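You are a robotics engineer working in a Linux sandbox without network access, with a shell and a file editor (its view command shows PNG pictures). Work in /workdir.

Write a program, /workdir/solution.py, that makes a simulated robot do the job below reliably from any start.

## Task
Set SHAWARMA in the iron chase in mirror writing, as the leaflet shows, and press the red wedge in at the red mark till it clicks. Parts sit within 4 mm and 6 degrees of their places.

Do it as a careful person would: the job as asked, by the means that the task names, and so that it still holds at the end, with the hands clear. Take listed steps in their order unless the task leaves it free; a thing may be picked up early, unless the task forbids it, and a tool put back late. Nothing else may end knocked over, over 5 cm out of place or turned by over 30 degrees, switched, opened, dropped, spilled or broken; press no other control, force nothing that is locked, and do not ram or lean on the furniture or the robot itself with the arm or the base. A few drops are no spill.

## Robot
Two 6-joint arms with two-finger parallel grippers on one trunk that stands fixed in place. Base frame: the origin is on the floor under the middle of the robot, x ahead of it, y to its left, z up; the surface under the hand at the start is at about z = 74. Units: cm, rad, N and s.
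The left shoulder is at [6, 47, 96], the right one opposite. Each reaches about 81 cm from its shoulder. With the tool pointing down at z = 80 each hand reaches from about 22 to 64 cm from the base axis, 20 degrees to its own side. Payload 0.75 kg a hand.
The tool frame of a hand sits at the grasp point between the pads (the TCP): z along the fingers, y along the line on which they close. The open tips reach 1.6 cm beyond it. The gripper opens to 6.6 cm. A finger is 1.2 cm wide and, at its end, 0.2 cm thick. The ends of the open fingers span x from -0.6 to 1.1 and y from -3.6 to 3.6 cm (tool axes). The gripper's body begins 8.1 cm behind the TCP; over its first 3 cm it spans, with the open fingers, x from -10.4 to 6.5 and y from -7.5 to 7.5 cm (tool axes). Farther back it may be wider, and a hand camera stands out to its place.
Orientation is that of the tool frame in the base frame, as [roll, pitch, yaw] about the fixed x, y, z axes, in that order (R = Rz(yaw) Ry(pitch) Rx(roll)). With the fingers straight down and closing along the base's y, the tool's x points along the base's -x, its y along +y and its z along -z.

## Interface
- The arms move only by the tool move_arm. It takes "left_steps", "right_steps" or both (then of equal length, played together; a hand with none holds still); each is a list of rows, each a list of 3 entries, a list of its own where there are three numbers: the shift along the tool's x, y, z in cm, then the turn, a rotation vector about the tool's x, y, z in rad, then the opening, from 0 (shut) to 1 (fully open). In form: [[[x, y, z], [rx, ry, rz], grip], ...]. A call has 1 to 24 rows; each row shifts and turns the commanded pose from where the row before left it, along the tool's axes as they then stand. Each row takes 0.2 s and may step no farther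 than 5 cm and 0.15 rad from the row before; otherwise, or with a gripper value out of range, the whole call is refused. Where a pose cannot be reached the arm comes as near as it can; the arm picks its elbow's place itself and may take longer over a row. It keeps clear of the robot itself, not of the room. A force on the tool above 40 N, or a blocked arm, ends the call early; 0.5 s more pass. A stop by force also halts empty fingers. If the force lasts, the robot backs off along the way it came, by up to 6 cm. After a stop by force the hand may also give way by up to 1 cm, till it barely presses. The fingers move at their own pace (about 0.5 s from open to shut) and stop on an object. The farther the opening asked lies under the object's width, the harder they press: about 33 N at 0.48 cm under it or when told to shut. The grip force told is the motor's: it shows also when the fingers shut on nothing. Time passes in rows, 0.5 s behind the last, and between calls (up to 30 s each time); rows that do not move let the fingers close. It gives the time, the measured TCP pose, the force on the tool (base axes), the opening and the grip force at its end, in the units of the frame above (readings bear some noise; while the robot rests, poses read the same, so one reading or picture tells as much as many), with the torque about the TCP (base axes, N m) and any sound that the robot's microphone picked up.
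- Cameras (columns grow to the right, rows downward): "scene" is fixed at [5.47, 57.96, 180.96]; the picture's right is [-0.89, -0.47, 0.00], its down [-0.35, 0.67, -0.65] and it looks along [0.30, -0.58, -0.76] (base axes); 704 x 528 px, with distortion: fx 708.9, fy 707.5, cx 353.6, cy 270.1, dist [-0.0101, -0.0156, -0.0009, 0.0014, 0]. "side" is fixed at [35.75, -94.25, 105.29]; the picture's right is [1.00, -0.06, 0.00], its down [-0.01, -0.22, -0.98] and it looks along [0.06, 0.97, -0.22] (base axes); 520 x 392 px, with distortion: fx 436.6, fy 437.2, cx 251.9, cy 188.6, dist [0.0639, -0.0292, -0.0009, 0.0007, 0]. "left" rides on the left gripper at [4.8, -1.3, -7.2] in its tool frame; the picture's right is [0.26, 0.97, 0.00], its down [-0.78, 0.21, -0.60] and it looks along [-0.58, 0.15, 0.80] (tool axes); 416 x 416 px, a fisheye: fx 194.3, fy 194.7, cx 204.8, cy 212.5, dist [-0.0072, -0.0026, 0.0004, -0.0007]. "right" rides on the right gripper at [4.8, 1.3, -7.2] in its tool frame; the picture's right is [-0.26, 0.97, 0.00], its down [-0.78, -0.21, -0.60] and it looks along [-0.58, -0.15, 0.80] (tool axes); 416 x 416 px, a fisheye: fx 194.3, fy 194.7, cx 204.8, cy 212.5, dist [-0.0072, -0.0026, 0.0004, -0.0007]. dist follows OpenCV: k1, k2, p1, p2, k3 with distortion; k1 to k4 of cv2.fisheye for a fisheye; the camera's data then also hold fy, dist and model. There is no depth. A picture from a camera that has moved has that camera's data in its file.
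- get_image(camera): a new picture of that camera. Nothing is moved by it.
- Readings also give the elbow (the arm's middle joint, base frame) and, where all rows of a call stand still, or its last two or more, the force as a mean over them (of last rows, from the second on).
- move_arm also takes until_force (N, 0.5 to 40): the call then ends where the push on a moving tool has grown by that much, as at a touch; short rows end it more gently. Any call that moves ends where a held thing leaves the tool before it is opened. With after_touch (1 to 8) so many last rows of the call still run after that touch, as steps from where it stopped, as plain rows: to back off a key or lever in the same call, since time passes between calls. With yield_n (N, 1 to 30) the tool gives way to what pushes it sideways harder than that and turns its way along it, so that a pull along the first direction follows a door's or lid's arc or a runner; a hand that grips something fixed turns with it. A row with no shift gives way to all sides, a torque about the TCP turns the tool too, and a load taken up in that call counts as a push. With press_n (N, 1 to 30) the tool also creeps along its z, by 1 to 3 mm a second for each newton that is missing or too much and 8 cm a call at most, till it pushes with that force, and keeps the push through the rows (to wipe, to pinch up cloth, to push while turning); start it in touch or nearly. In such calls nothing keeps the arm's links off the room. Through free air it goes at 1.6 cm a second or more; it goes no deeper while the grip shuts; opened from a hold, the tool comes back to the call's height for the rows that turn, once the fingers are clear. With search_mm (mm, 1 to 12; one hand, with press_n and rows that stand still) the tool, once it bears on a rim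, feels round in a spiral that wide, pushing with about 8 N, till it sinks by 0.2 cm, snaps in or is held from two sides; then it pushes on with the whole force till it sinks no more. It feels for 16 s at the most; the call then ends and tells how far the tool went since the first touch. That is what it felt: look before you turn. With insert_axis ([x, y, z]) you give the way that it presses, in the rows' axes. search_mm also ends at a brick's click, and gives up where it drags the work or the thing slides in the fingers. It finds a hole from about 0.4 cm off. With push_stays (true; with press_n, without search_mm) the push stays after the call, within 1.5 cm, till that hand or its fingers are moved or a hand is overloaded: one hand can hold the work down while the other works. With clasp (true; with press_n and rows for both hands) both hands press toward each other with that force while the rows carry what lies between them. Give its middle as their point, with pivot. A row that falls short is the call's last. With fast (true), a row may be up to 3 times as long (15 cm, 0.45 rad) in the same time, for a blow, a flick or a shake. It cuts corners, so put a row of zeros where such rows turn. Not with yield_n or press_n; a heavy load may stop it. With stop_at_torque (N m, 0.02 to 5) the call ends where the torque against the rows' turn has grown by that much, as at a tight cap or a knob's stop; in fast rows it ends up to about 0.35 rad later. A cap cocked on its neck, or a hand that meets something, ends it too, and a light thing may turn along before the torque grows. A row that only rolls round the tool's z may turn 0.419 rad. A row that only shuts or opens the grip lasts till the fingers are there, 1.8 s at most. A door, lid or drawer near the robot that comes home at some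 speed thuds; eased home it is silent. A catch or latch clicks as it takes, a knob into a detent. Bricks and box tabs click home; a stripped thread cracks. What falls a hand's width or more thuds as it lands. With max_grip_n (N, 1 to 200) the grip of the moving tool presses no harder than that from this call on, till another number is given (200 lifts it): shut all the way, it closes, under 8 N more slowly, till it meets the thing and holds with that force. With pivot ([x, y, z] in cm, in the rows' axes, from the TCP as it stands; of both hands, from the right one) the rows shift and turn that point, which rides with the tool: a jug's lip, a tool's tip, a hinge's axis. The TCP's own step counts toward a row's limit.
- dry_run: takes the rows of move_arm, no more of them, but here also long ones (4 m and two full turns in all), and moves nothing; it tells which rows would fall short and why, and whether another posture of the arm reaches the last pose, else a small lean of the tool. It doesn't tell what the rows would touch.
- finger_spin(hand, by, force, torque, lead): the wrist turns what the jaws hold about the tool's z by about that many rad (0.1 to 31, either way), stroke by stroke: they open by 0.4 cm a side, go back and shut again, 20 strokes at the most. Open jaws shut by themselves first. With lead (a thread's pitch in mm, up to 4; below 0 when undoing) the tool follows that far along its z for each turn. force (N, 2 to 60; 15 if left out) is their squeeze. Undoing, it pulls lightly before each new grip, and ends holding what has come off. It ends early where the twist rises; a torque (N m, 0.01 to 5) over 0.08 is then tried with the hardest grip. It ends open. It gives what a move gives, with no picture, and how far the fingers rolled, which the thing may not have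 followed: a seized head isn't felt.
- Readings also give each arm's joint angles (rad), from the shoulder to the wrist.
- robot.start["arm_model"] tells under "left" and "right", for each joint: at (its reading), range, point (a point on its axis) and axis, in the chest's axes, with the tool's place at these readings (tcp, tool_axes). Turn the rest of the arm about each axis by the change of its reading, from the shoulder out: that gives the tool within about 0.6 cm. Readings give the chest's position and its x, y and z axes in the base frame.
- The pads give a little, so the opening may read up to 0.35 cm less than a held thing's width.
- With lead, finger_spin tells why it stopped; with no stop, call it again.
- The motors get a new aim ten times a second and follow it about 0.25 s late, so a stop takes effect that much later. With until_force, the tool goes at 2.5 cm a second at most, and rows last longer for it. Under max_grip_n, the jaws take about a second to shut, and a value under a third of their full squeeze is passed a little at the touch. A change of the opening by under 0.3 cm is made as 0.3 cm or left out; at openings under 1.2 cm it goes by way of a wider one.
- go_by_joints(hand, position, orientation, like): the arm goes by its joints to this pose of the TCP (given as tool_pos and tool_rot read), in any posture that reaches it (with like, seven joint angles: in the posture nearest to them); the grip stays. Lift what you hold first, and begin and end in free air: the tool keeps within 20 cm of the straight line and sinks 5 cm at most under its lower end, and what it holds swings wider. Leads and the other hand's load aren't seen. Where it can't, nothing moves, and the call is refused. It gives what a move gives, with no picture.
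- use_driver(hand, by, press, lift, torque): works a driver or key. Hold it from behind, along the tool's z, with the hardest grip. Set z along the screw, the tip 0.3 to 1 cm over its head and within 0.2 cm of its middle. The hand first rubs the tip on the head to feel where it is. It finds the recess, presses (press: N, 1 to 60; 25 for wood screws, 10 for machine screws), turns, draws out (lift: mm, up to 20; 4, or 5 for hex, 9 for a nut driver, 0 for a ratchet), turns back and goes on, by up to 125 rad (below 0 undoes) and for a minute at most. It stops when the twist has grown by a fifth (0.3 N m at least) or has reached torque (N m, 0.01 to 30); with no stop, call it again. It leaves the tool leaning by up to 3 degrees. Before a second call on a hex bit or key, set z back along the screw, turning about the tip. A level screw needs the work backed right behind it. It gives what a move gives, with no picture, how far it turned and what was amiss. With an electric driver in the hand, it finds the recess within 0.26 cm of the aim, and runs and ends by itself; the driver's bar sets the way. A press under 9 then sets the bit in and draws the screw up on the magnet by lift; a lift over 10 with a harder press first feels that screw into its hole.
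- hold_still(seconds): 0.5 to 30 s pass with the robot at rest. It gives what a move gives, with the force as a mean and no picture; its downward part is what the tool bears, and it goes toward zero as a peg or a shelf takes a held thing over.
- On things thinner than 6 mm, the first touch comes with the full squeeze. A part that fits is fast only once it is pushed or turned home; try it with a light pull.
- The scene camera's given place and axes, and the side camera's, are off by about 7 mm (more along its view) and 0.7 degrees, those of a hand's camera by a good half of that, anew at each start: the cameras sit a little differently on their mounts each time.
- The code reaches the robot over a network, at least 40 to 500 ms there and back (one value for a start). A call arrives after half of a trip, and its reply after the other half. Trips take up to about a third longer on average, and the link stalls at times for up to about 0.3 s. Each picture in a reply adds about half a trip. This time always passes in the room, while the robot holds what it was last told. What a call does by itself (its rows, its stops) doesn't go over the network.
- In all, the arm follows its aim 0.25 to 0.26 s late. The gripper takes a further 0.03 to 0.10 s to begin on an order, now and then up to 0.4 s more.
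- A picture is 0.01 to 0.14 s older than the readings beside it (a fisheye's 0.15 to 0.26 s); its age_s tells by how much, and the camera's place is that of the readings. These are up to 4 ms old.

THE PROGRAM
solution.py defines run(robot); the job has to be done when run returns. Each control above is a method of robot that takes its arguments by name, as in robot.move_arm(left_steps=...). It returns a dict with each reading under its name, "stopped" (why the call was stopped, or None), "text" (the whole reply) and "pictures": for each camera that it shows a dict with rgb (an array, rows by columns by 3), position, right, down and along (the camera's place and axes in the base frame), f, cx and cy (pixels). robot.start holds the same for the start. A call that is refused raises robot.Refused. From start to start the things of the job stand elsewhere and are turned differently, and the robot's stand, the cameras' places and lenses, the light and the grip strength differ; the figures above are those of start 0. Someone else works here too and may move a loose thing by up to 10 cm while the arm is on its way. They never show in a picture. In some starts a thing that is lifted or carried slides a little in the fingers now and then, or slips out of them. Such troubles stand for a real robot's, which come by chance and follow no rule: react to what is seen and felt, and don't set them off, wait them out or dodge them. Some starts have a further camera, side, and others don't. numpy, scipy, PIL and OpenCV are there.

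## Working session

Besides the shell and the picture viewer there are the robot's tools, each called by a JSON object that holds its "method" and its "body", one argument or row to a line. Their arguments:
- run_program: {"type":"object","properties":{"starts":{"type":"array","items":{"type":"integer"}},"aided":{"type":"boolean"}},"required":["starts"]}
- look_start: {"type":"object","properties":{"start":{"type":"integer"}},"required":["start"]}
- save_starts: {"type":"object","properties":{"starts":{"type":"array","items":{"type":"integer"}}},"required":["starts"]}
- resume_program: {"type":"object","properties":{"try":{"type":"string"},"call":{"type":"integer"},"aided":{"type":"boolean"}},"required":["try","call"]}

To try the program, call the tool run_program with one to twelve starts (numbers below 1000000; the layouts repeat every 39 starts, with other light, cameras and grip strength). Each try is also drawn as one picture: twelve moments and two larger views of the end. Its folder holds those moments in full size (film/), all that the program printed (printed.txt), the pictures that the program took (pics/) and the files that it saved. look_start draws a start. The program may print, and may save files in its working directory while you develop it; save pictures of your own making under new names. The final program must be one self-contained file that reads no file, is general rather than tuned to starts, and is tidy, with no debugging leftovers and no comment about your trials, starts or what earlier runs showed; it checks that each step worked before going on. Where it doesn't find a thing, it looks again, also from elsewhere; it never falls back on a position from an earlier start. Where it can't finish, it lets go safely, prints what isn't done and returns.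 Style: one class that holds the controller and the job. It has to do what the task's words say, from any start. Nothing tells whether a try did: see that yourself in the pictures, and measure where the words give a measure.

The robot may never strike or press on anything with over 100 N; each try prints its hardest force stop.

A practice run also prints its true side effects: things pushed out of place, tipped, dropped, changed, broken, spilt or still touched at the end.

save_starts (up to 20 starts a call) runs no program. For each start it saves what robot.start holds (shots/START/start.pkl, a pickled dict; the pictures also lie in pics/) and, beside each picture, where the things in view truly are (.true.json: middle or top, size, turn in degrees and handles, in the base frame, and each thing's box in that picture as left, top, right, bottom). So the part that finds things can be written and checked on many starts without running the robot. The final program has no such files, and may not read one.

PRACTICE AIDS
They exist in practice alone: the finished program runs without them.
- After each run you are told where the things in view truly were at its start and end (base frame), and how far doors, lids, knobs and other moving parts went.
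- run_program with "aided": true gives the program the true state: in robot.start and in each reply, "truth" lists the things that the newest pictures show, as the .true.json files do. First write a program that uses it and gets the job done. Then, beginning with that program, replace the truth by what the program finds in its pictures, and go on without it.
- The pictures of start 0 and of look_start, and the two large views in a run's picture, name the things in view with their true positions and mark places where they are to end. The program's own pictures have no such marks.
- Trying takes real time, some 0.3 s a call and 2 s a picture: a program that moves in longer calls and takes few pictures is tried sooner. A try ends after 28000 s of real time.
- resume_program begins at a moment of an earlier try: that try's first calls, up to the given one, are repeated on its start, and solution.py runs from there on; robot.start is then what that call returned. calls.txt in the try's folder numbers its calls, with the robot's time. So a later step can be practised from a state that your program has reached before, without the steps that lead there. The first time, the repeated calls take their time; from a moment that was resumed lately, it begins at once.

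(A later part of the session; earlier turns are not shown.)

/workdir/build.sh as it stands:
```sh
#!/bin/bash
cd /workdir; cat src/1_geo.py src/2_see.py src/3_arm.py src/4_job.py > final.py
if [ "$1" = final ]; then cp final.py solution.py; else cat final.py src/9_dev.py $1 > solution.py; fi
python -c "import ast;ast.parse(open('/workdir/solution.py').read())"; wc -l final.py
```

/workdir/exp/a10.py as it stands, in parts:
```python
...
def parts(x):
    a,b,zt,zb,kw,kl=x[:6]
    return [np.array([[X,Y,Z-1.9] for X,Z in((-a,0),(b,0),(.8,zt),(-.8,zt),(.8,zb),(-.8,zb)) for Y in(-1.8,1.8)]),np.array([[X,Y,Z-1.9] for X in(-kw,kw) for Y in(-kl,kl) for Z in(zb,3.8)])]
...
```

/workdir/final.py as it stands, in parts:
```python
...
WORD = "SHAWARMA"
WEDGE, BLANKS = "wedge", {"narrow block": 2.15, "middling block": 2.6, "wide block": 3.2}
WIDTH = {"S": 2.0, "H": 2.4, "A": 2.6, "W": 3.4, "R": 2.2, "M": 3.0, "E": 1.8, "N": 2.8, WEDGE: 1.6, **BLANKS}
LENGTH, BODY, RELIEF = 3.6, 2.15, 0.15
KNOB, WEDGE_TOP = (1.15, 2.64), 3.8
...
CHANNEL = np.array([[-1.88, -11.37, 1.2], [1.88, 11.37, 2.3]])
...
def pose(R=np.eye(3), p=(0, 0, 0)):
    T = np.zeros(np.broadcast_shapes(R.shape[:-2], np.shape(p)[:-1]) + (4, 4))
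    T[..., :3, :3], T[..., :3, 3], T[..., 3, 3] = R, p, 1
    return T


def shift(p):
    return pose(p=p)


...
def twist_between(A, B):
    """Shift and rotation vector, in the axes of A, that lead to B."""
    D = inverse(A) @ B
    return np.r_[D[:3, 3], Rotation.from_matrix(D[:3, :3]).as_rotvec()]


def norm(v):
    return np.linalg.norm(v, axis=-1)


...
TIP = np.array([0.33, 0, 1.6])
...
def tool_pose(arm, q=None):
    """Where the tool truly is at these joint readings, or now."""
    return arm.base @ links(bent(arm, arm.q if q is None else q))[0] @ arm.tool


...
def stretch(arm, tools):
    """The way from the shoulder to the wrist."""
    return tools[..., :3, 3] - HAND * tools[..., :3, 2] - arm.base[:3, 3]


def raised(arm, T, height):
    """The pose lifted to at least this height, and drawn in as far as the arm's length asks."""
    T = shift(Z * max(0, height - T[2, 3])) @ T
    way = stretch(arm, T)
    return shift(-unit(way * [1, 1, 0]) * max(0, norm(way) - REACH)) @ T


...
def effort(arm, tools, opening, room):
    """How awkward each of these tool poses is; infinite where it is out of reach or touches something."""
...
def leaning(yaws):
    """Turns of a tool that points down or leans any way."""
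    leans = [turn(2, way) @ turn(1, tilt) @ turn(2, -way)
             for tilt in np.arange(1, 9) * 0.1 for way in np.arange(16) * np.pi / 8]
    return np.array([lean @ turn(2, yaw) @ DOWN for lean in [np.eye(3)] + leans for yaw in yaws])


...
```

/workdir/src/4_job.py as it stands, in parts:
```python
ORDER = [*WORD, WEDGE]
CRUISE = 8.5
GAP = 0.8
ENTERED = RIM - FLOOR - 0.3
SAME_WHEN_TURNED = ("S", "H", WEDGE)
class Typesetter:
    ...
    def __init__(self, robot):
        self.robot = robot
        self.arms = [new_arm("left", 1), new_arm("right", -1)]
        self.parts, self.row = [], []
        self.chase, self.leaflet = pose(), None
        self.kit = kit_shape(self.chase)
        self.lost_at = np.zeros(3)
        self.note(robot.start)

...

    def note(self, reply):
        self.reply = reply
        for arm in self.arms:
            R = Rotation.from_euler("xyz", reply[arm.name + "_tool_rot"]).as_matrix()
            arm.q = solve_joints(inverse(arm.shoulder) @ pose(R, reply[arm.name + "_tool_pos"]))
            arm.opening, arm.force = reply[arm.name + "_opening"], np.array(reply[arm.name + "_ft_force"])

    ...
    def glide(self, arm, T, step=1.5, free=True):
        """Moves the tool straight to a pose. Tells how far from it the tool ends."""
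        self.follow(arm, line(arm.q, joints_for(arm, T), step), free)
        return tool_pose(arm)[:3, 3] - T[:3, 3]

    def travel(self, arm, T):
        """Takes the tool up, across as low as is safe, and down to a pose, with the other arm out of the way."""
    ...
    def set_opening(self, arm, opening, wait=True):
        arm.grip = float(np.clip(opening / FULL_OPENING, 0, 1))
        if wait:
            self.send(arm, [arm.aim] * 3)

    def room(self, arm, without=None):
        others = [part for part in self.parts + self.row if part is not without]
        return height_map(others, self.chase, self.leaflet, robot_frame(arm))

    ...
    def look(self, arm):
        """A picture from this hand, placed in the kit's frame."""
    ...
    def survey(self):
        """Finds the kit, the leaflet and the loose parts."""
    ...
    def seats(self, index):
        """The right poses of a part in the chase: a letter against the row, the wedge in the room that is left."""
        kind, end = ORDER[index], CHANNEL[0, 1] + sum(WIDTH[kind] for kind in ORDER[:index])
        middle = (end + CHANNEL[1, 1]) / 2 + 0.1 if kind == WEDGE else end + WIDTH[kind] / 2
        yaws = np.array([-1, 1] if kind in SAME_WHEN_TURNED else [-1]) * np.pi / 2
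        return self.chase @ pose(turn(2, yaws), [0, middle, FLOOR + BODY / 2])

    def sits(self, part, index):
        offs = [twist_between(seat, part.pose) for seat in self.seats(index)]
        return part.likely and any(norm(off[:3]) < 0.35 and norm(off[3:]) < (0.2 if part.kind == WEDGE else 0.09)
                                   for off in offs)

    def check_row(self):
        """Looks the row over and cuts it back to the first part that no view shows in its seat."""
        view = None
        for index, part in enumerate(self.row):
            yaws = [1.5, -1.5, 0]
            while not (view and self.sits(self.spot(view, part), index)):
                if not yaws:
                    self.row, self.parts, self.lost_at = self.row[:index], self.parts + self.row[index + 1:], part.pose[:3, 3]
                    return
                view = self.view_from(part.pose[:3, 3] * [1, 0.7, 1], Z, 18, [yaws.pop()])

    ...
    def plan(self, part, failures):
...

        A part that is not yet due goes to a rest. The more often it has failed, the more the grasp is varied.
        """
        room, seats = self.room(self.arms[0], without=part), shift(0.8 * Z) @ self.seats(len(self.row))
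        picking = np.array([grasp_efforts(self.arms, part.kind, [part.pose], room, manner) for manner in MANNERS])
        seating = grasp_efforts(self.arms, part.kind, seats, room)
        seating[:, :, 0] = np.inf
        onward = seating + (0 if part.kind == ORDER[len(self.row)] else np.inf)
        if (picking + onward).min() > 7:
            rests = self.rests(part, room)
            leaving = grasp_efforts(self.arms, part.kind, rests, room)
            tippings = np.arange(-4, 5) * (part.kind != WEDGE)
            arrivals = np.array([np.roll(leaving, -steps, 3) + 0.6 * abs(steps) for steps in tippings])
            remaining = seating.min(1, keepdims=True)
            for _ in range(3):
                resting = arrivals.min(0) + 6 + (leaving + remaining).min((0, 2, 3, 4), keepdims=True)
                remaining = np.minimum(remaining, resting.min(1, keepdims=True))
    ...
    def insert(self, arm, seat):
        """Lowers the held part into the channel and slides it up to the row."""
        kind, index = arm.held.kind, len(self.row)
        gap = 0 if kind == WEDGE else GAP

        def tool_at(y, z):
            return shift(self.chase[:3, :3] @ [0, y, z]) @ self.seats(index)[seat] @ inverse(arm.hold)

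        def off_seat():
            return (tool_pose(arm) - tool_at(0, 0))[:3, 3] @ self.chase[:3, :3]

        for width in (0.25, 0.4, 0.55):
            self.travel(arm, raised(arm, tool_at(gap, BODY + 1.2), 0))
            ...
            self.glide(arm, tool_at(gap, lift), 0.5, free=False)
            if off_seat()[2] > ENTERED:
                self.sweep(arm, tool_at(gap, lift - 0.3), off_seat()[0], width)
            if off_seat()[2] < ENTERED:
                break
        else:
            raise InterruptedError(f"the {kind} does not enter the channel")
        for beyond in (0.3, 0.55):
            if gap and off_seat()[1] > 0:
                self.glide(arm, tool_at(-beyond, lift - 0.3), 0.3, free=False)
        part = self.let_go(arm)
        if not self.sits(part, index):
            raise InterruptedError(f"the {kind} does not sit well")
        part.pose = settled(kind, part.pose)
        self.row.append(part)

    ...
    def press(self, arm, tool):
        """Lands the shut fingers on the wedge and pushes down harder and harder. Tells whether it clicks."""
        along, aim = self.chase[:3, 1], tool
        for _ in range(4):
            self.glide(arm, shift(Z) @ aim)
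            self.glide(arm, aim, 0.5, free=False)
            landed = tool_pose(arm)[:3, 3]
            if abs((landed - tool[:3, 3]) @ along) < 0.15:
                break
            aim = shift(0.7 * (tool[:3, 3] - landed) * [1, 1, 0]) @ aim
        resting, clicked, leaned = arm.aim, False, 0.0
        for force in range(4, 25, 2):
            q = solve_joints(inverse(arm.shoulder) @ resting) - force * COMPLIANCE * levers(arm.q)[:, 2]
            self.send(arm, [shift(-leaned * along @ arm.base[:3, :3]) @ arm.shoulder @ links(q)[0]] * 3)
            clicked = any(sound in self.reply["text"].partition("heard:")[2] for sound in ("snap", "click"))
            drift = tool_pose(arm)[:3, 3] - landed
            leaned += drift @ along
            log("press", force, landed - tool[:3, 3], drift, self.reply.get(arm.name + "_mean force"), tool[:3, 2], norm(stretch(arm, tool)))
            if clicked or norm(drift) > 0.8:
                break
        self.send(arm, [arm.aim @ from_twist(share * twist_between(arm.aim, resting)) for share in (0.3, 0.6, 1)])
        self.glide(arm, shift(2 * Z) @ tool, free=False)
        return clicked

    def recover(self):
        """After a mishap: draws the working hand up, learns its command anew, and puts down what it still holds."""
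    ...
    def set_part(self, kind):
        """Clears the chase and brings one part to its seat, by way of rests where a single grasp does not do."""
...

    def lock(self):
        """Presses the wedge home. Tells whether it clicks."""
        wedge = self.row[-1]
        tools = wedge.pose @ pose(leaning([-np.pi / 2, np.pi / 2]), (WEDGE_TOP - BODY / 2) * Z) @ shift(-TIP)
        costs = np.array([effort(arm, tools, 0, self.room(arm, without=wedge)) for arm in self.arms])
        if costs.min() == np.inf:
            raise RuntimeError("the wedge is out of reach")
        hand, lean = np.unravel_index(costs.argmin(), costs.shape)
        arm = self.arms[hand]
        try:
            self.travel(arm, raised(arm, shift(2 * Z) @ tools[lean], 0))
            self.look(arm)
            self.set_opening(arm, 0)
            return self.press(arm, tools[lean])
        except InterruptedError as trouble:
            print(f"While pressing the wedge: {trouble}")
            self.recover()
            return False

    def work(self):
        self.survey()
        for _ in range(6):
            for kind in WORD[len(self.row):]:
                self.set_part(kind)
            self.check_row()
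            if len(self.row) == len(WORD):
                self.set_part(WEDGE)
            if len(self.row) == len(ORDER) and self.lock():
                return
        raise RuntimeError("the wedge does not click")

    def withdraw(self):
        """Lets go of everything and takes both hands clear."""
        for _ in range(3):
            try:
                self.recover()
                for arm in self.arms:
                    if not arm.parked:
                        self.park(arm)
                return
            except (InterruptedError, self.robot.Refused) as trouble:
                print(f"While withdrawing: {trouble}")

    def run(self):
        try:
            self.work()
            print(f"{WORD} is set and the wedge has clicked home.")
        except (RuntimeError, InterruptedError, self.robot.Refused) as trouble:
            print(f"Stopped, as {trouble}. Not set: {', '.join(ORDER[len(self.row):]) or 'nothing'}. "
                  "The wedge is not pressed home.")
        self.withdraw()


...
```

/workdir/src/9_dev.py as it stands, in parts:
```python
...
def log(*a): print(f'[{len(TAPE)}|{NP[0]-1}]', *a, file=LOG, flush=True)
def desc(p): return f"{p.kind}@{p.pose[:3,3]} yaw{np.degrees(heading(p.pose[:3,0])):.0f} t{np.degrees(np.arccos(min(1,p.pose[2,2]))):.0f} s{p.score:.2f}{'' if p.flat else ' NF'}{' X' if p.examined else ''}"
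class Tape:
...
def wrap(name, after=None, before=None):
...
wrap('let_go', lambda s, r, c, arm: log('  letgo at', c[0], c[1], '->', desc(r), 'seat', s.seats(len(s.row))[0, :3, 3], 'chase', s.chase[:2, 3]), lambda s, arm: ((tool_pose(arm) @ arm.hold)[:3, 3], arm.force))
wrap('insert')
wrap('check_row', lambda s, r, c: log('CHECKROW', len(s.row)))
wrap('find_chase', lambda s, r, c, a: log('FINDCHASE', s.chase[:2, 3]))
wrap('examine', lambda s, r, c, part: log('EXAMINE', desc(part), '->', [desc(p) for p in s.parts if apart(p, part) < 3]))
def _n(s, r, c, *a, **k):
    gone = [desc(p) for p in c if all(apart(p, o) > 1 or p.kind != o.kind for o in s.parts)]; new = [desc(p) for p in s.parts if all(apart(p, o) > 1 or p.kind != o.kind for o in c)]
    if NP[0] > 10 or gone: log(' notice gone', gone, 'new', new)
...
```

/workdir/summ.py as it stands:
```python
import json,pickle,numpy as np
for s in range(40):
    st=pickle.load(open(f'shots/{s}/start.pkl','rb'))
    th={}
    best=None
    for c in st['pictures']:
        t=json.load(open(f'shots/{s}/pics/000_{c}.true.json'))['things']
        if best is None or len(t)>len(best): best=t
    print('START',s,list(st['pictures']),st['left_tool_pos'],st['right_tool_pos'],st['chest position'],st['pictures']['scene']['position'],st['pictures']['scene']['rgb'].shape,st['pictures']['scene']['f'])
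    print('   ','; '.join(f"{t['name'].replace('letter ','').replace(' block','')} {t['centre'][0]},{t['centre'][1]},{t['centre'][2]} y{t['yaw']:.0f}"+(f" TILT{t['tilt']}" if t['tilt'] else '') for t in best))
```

View /workdir/v/s.png

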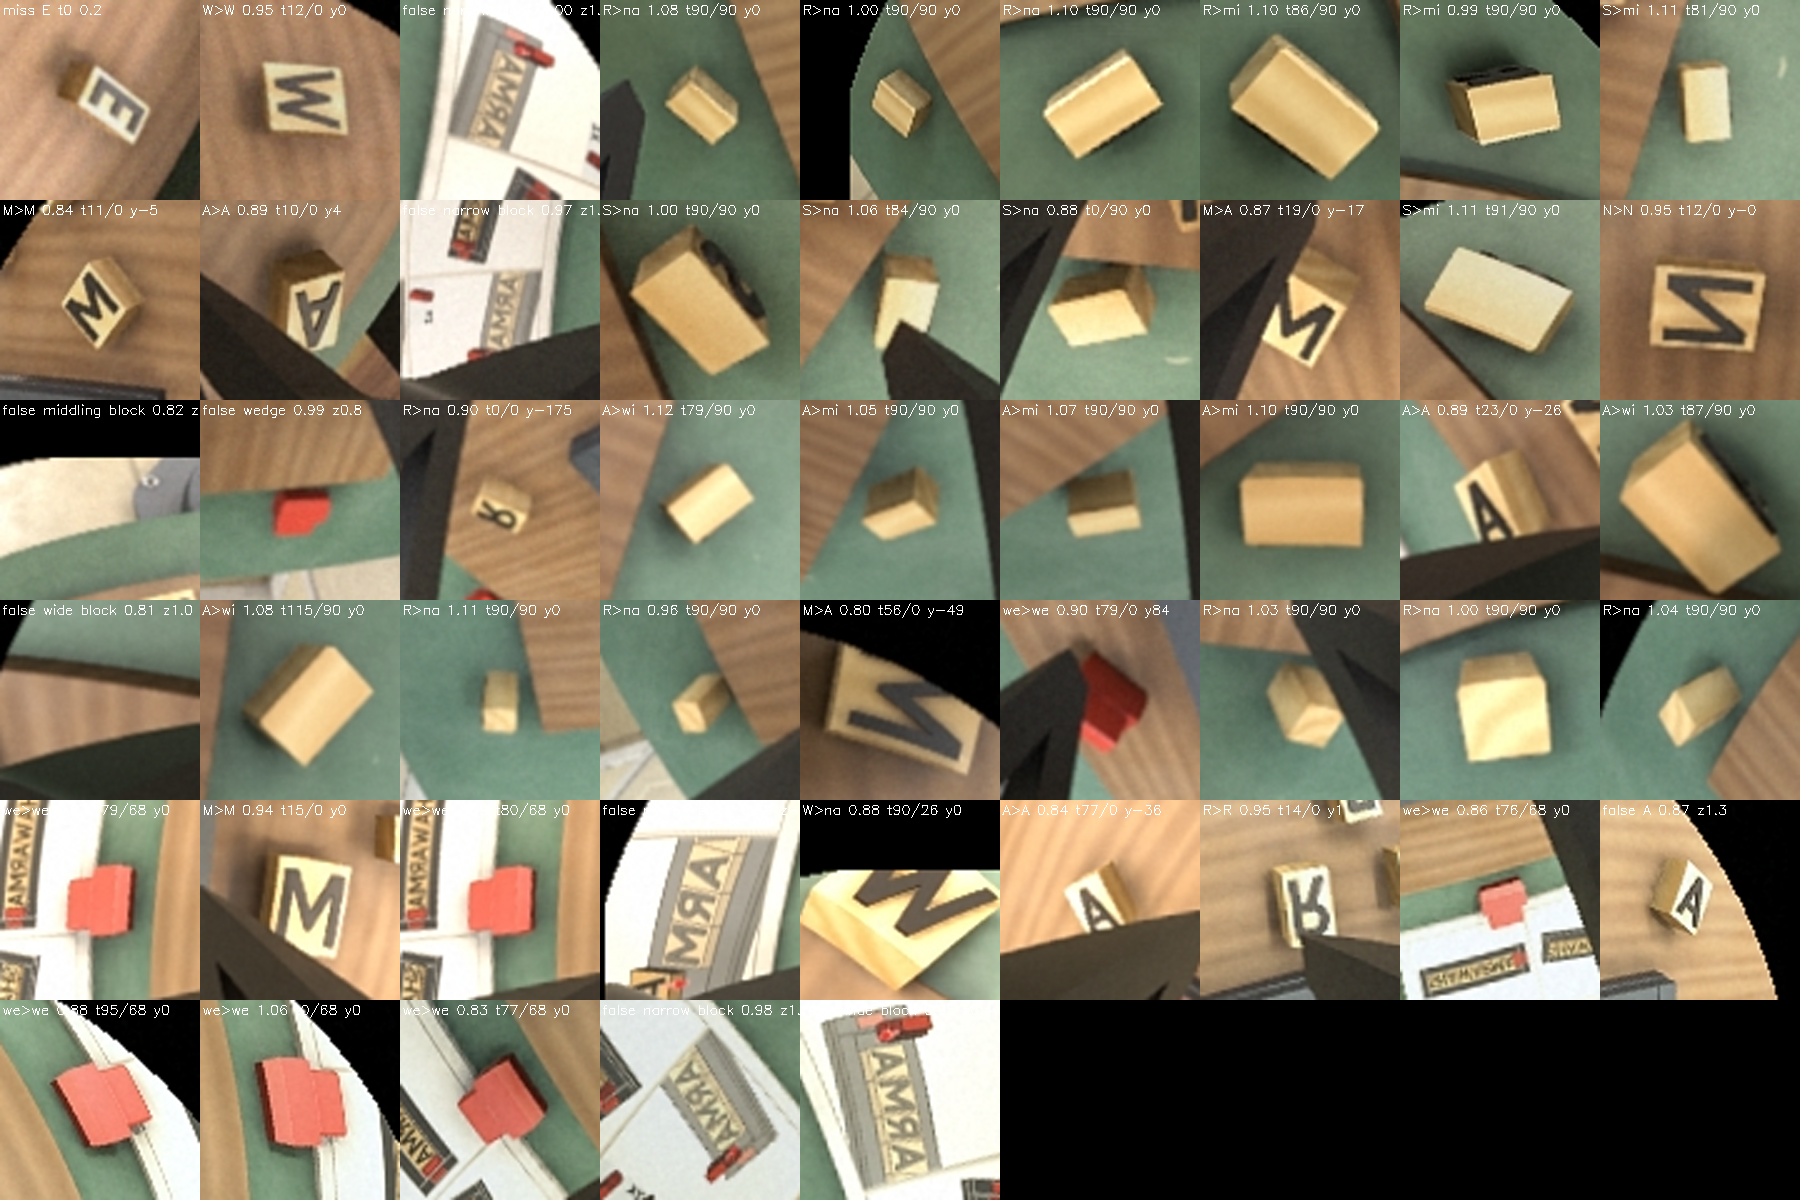

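```bash
cd /workdir && python - <<'E'
s=open('src/4_job.py').read()
def rep(a,b):
    global s
    assert s.count(a)==1,(s.count(a),a); s=s.replace(a,b)
rep('''        self.lost_at = np.zeros(3)
''','''        self.lost_at, self.clicked = np.zeros(3), False
''')
rep('''    def note(self, reply):
        self.reply = reply
''','''    def note(self, reply):
        """Takes in the readings, and the sounds of the wedge as it clicks home or pops out."""
        self.reply, heard = reply, str(reply.get("heard"))
        if ("snap" in heard or "click" in heard) != ("pop" in heard):
            self.clicked = "pop" not in heard
''')
rep('''        """The right poses of a part in the chase: a letter against the row, the wedge in the room that is left."""
        kind, end = ORDER[index], CHANNEL[0, 1] + sum(WIDTH[kind] for kind in ORDER[:index])
        middle = (end + CHANNEL[1, 1]) / 2 + 0.1 if kind == WEDGE else end + WIDTH[kind] / 2
''','''        """The right poses of a part in the chase: a letter against the row, the wedge at the red mark."""
        kind, end = ORDER[index], CHANNEL[0, 1] + sum(WIDTH[kind] for kind in ORDER[:index])
        middle = CHANNEL[1, 1] - 0.05 - WIDTH[kind] / 2 if kind == WEDGE else end + WIDTH[kind] / 2
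''')
rep('''        offs = [twist_between(seat, part.pose) for seat in self.seats(index)]
        return part.likely and any(norm(off[:3]) < 0.35 and norm(off[3:]) < (0.2 if part.kind == WEDGE else 0.09)
                                   for off in offs)
''','''        """Whether a part is seen in its seat. For the wedge a rough match does, as its click is the proof."""
        distance, angle = (0.6, 0.25) if part.kind == WEDGE else (0.35, 0.09)
        offs = [twist_between(seat, part.pose) for seat in self.seats(index)]
        return part.likely and any(norm(off[:3]) < distance and norm(off[3:]) < angle for off in offs)
''')
rep('''        """Looks the row over and cuts it back to the first part that no view shows in its seat."""
        view = None
        for index, part in enumerate(self.row):''','''        """Looks the row over and cuts it back to the first letter that no view shows in its seat."""
        view = None
        for index, part in enumerate(self.row[:len(WORD)]):''')
rep('''        if (picking + onward).min() > 7:''','''        if (picking + onward).min() > 7 or failures > 1:''')
rep('''        """Lowers the held part into the channel and slides it up to the row."""
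        kind, index = arm.held.kind, len(self.row)
        gap = 0 if kind == WEDGE else GAP
''','''        """Lowers the held part into the channel and slides it up to the row, or the wedge up to the channel's end."""
        kind, index = arm.held.kind, len(self.row)
        gap = WEDGE_GAP if kind == WEDGE else GAP
''')
rep('''            if gap and off_seat()[1] > 0:
                self.glide(arm, tool_at(-beyond, lift - 0.3), 0.3, free=False)
''','''            if off_seat()[1] * gap > 0:
                self.glide(arm, tool_at(-beyond * np.sign(gap), lift - 0.3), 0.3, free=False)
''')
rep("GAP = 0.8\n","GAP, WEDGE_GAP = 0.8, -0.05\n")
rep('''        """Lands the shut fingers on the wedge and pushes down harder and harder. Tells whether it clicks."""''','''        """Lands the shut fingers on the wedge and pushes down harder and harder till it clicks."""''')
rep("resting, clicked, leaned = arm.aim, False, 0.0","resting, leaned = arm.aim, 0.0")
rep('''            clicked = any(sound in self.reply["text"].partition("heard:")[2] for sound in ("snap", "click"))
''','')
rep('''            log("press", force, landed - tool[:3, 3], drift, self.reply.get(arm.name + "_mean force"), tool[:3, 2], norm(stretch(arm, tool)))
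            if clicked or''','''            if self.clicked or''')
old=s[s.index("    def lock(self):"):s.index("    def withdraw(self):")]
rep(old,'''    def lock(self):
        """Presses the wedge home and takes the hand away."""
        wedge, seat = self.row[-1], self.seats(len(WORD))[0]
        tools = seat @ pose(leaning([-np.pi / 2, np.pi / 2]), (WEDGE_TOP - BODY / 2) * Z) @ shift(-TIP)
        costs = np.array([effort(arm, tools, 0, self.room(arm, without=wedge)) for arm in self.arms])
        if costs.min() == np.inf:
            raise RuntimeError("the wedge is out of reach")
        hand, lean = np.unravel_index(costs.argmin(), costs.shape)
        arm = self.arms[hand]
        try:
            self.travel(arm, raised(arm, shift(2 * Z) @ tools[lean], 0))
            self.look(arm)
            self.set_opening(arm, 0)
            self.press(arm, tools[lean])
        except (InterruptedError, self.robot.Refused) as trouble:
            print(f"While pressing the wedge: {trouble}")
            self.recover()

    def work(self):
        self.survey()
        for _ in range(6):
            for kind in WORD[len(self.row):]:
                self.set_part(kind)
            self.check_row()
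            if len(self.row) < len(WORD):
                continue
            self.set_part(WEDGE)
            self.lock()
            self.check_row()
            if len(self.row) == len(ORDER):
                if self.clicked:
                    return
                self.parts.append(self.row.pop())
        raise RuntimeError("the row does not lock")

''')
rep('''            print(f"Stopped, as {trouble}. Not set: {', '.join(ORDER[len(self.row):]) or 'nothing'}. "
                  "The wedge is not pressed home.")''','''            left = ORDER[len(self.row):] + ["the press on the wedge"] * (not self.clicked)
            print(f"Stopped, as {trouble}. Not done: {', '.join(left) or 'the last check'}.")''')
open('src/4_job.py','w').write(s)
s=open('src/9_dev.py').read()
rep("wrap('insert')\n","""wrap('insert')
def _s(s, r, c, arm, aims):
    f = sys._getframe(2)
    if f.f_code.co_name == 'press' and 'force' in f.f_locals: log('press', f.f_locals['force'], tool_pose(arm)[:3, 3] - f.f_locals['tool'][:3, 3], s.reply.get(arm.name + '_mean force'), f.f_locals['tool'][:3, 2], s.clicked)
wrap('send', _s)
""")
rep("s{p.score:.2f}","s{p.score:.2f}/{getattr(p, 'support', 0):.2f}")
open('src/9_dev.py','w').write(s)
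E
./build.sh; python summ.py | cut -c1-200 | head -42
```

```text
1360 final.py
START 0 ['scene', 'right', 'left', 'side'] [35.17, 4.09, 96.56] [36.15, -38.33, 100.38] [0.02, 0.01, 95.98] [  5.47  57.96 180.96] (528, 704, 3) 708.9
    s 41.9,17.4,76.3 y-65; h 35.2,-21.3,76.3 y10; a 59.6,-40.7,75.8 y-12 TILT25; w 62.8,-12.5,76.3 y0; a 39.9,-2.6,76.3 y-97; r 50.5,-41.1,75.1 y-126; m 36.0,-31.5,76.3 y55; a 46.3,5.9,76.3 y-34; red 
START 1 ['scene', 'right', 'left', 'side'] [28.12, 7.19, 108.14] [36.68, -20.05, 103.79] [-0.0, 0.01, 95.98] [-13.03  98.63 208.21] (528, 704, 3) 708.9
    s 33.8,24.3,76.3 y166; h 29.5,17.3,76.3 y147; a 47.5,-20.9,76.3 y-30; w 32.8,-22.8,76.3 y92; a 43.3,13.0,76.3 y-97; r 60.1,-16.3,76.3 y73; m 55.4,-23.9,76.3 y-87; a 52.8,17.6,76.3 y30; red wedge 5
START 2 ['scene', 'right', 'left', 'side'] [27.89, 7.9, 108.24] [35.94, -21.51, 104.17] [-0.0, 0.01, 96.02] [ 50.14  45.7  159.46] (528, 704, 3) 539.2
    s 53.5,4.2,76.3 y24; h 35.1,-14.2,76.3 y-116; a 46.5,-36.5,75.3 y165 TILT90; w 58.5,-6.2,76.0 y-114 TILT26; a 37.7,23.5,76.3 y174; r 52.6,-30.7,76.3 y-76; m 42.2,-26.3,76.3 y-170; a 38.5,16.3,76.3
START 3 ['scene', 'right', 'left', 'side'] [32.24, 14.69, 101.01] [32.45, -14.27, 105.14] [0.01, -0.0, 96.0] [ -8.06 126.64 193.81] (528, 704, 3) 708.9
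    s 28.4,7.8,76.3 y126; h 31.6,33.0,76.3 y-28; a 53.3,-9.9,76.3 y-84; w 41.8,31.0,76.3 y-110; a 52.5,16.7,76.3 y149; r 57.4,-14.5,76.3 y110; m 40.6,-7.1,76.3 y142; a 54.0,7.9,76.3 y4; red wedge 52.3
START 4 ['scene', 'right', 'left', 'side'] [30.64, 17.77, 108.65] [27.56, -8.98, 105.86] [-0.01, 0.01, 96.01] [ 20.84  72.45 136.43] (528, 704, 3) 624.0
    s 52.9,22.0,76.3 y100; h 27.6,-2.9,76.3 y63; a 53.6,-7.7,76.3 y-57; w 33.6,15.0,76.3 y169; a 42.8,19.8,76.3 y-2; r 31.3,-30.3,75.8 y-131 TILT27; m 31.2,7.7,76.3 y43; a 27.2,20.0,76.3 y100; red wed
START 5 ['scene', 'right', 'left', 'side'] [31.46, 16.35, 107.94] [38.83, -15.51, 96.67] [0.0, 0.01, 96.0] [ 65.61 -70.21 136.77] (528, 704, 3) 637.8
    s 38.8,30.1,75.1 y81; h 54.2,-22.4,75.7 y87 TILT23; a 43.7,-28.9,76.3 y-173; w 34.1,16.9,76.3 y70; a 51.0,19.9,76.3 y-65; r 34.4,-33.2,76.3 y-125; m 49.2,-0.6,76.3 y149; a 22.5,4.3,76.3 y90; red w
START 6 ['scene', 'right', 'left', 'side'] [34.66, 7.09, 96.62] [32.24, -14.65, 101.12] [-0.0, -0.01, 96.0] [ 70.49 -45.35 160.53] (528, 704, 3) 526.7
    s 59.6,14.6,76.3 y-150; h 33.0,13.0,76.3 y-102; a 31.1,-23.7,76.3 y10; w 63.7,-6.8,75.9 y45 TILT22; a 50.9,30.3,75.3 y16 TILT90; r 46.6,-19.7,76.3 y6; m 38.0,-27.1,76.3 y-85; a 44.0,14.1,76.3 y127
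START 7 ['scene', 'right', 'left', 'side'] [34.31, 8.52, 96.67] [30.02, -18.84, 108.0] [-0.01, -0.0, 95.99] [ 71.47 -37.56 162.77] (528, 704, 3) 549.0
    s 56.3,7.7,76.3 y46; h 26.4,18.9,76.3 y88; a 39.4,-19.7,76.3 y-42; w 26.2,3.0,76.3 y-48; a 39.4,30.0,75.1 y-175; r 54.9,-12.6,76.3 y149; m 54.3,-31.8,76.3 y-144; a 30.7,25.2,76.3 y-144; red wedge 
START 8 ['scene', 'right', 'left', 'side'] [31.59, 16.01, 106.0] [33.32, -11.88, 100.9] [-0.01, 0.01, 96.01] [-21.84 -41.91 143.16] (528, 704, 3) 647.1
    s 27.9,39.7,75.0 y16 TILT90; h 47.2,-6.7,76.3 y-73; a 30.3,-5.7,76.3 y174; w 21.9,-4.0,76.3 y25; a 49.0,5.9,76.3 y-51; r 49.6,-18.6,76.3 y-36; m 23.0,-22.1,76.3 y-82; a 52.0,15.5,76.3 y-74; red we
START 9 ['scene', 'right', 'left', 'side'] [34.97, 5.28, 96.59] [36.1, -27.08, 106.14] [-0.0, 0.01, 96.01] [ 19.89 -78.07 140.34] (528, 704, 3) 700.4
    s 49.5,0.0,76.3 y-174; h 20.2,5.2,76.3 y153; a 47.6,-18.0,76.3 y-14; w 30.2,15.0,76.3 y80; a 20.8,23.9,76.3 y-14; r 31.4,-31.7,76.3 y-29; m 22.8,-20.2,76.3 y73; a 21.2,14.3,76.3 y108; red wedge 44
START 10 ['scene', 'right', 'left', 'side'] [26.11, 12.72, 107.67] [37.19, -19.18, 102.08] [-0.0, -0.01, 96.01] [ 24.18  75.37 140.5 ] (528, 704, 3) 606.6
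    s 27.3,26.9,76.3 y137; h 31.2,20.4,76.3 y-178; a 58.4,-24.1,76.0 y-85 TILT36; w 52.5,-8.1,76.3 y-124; a 35.5,-7.0,76.3 y-20; r 37.9,-19.9,76.3 y-161; m 52.2,10.2,76.3 y15; a 25.6,5.5,76.3 y-3; red
START 11 ['scene', 'right', 'left', 'side'] [27.43, 9.58, 105.62] [37.28, -19.02, 101.76] [0.01, -0.01, 96.0] [ 23.96  68.42 151.83] (528, 704, 3) 626.2
    s 28.8,30.2,76.3 y19; h 37.0,26.8,76.3 y90; a 50.9,3.5,76.3 y117; w 56.7,-5.0,76.3 y172; a 32.9,-3.7,76.3 y97; r 40.2,-15.5,76.3 y-142; m 35.3,-22.2,76.3 y-161; a 42.9,31.8,76.3 y-2; red wedge 52.
START 12 ['scene', 'right', 'left', 'side'] [32.57, 14.07, 104.32] [37.08, -19.47, 103.18] [-0.0, 0.01, 95.99] [ 35.44  62.77 154.5 ] (528, 704, 3) 708.9
    s 28.7,17.7,76.3 y175; h 31.9,4.4,76.3 y119; a 57.5,3.5,76.3 y175; w 37.2,-28.4,76.3 y134; a 39.5,7.8,76.3 y104; r 31.2,-10.5,76.3 y-173; m 56.4,-16.1,76.3 y27; a 40.5,14.1,76.3 y-108; red wedge 5
START 13 ['scene', 'right', 'left', 'side'] [28.01, 7.64, 107.93] [31.69, -15.84, 108.47] [0.01, 0.01, 96.0] [ 23.52  71.79 137.24] (528, 704, 3) 606.5
    s 31.6,14.2,76.3 y92; h 52.6,-8.4,76.3 y-60; a 35.2,-26.8,76.3 y165; w 34.0,22.9,76.3 y6; a 32.7,29.3,76.3 y-169; r 36.8,-8.2,76.3 y-16; m 50.4,-28.9,76.3 y156; a 55.8,10.5,76.3 y-161; red wedge 5
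START 14 ['scene', 'right', 'left', 'side'] [35.37, 1.44, 96.47] [38.73, -36.21, 105.55] [-0.01, -0.01, 96.02] [ -2.32  62.78 192.39] (528, 704, 3) 708.9
    s 46.3,29.0,75.9 y-180 TILT33; h 53.4,8.0,76.3 y-47; a 26.9,-17.3,76.3 y157; w 33.3,27.7,76.3 y35; a 54.0,-14.1,76.3 y-81; r 25.1,-2.3,76.3 y173; m 40.4,-36.1,75.7 y-131 TILT17; a 35.4,-20.1,76.3 
START 15 ['scene', 'right', 'left', 'side'] [33.52, 11.33, 103.46] [39.55, -47.03, 103.02] [0.0, -0.0, 95.99] [  5.74  69.71 139.01] (528, 704, 3) 612.4
    s 43.4,26.3,76.3 y122; h 52.0,18.2,76.3 y-160; a 25.0,-5.8,76.3 y6; w 41.8,-14.3,76.3 y-71; a 53.6,7.8,75.9 y-122 TILT26; r 26.2,1.4,76.3 y-123; m 30.9,-11.6,76.3 y43; a 20.2,27.6,76.3 y144; red w
START 16 ['scene', 'right', 'left', 'side'] [35.02, 5.24, 96.55] [35.73, -29.23, 103.11] [-0.01, 0.02, 96.0] [ -0.64 -97.11 154.57] (528, 704, 3) 708.9
    s 39.7,12.5,76.3 y-105; h 36.0,-23.9,76.3 y49; a 55.2,-26.3,75.1 y-159; w 58.8,14.0,76.3 y82; a 59.7,-6.0,76.3 y90; r 51.0,-13.1,76.3 y-158; m 45.1,-25.8,75.1 y96; a 35.5,-9.0,76.3 y-33; red wedge
START 17 ['scene', 'right', 'left', 'side'] [34.31, 8.78, 102.5] [36.0, -29.52, 108.11] [0.01, 0.0, 96.0] [ -7.32 -37.48 159.54] (528, 704, 3) 708.9
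    s 46.9,14.0,76.3 y119; h 48.9,7.7,76.3 y-26; a 38.0,-23.1,76.3 y33; w 24.7,18.3,76.3 y-43; a 30.7,5.7,76.3 y-158; r 22.4,-12.7,76.3 y117; m 51.4,-31.8,76.3 y71; a 30.2,27.6,76.3 y-168; red wedge 4
START 18 ['scene', 'right', 'left', 'side'] [31.79, 15.67, 104.61] [32.28, -14.51, 100.87] [-0.0, -0.01, 96.0] [ 76.19  46.45 156.99] (528, 704, 3) 512.5
    s 52.5,28.7,76.3 y-92; h 50.8,14.3,76.3 y-111; a 30.1,0.9,76.3 y39; w 56.9,15.0,76.3 y162; a 52.6,21.8,76.3 y3; r 56.9,6.2,76.3 y106; m 24.7,-16.5,76.3 y154; a 28.2,32.7,76.3 y-179; red wedge 53.0
START 19 ['scene', 'right', 'left', 'side'] [43.81, 31.23, 99.38] [34.63, -7.41, 102.12] [-0.0, 0.01, 95.99] [ 56.75  80.43 184.01] (528, 704, 3) 708.9
    s 31.5,33.5,76.3 y69; h 55.7,-2.9,76.3 y50; a 53.2,2.9,76.3 y-150; w 26.8,21.9,76.3 y159; a 41.5,27.6,76.3 y12; r 38.4,-23.6,76.3 y148; m 41.4,-13.2,76.3 y-123; a 41.3,40.0,75.1 y-7; red wedge 56.
START 20 ['scene', 'right', 'left', 'side'] [35.34, 0.71, 96.51] [38.34, -37.92, 107.66] [-0.0, 0.01, 96.0] [-15.21  72.56 174.27] (528, 704, 3) 708.9
    s 49.4,20.6,76.3 y-123; h 37.0,-26.1,76.3 y-31; a 49.3,-27.9,76.3 y-46; w 34.0,15.5,76.3 y-156; a 51.8,-4.9,76.3 y-77; r 30.7,-8.7,76.3 y-4; m 24.2,-33.8,76.3 y-30; a 33.4,26.5,76.3 y-67; red wedg
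```

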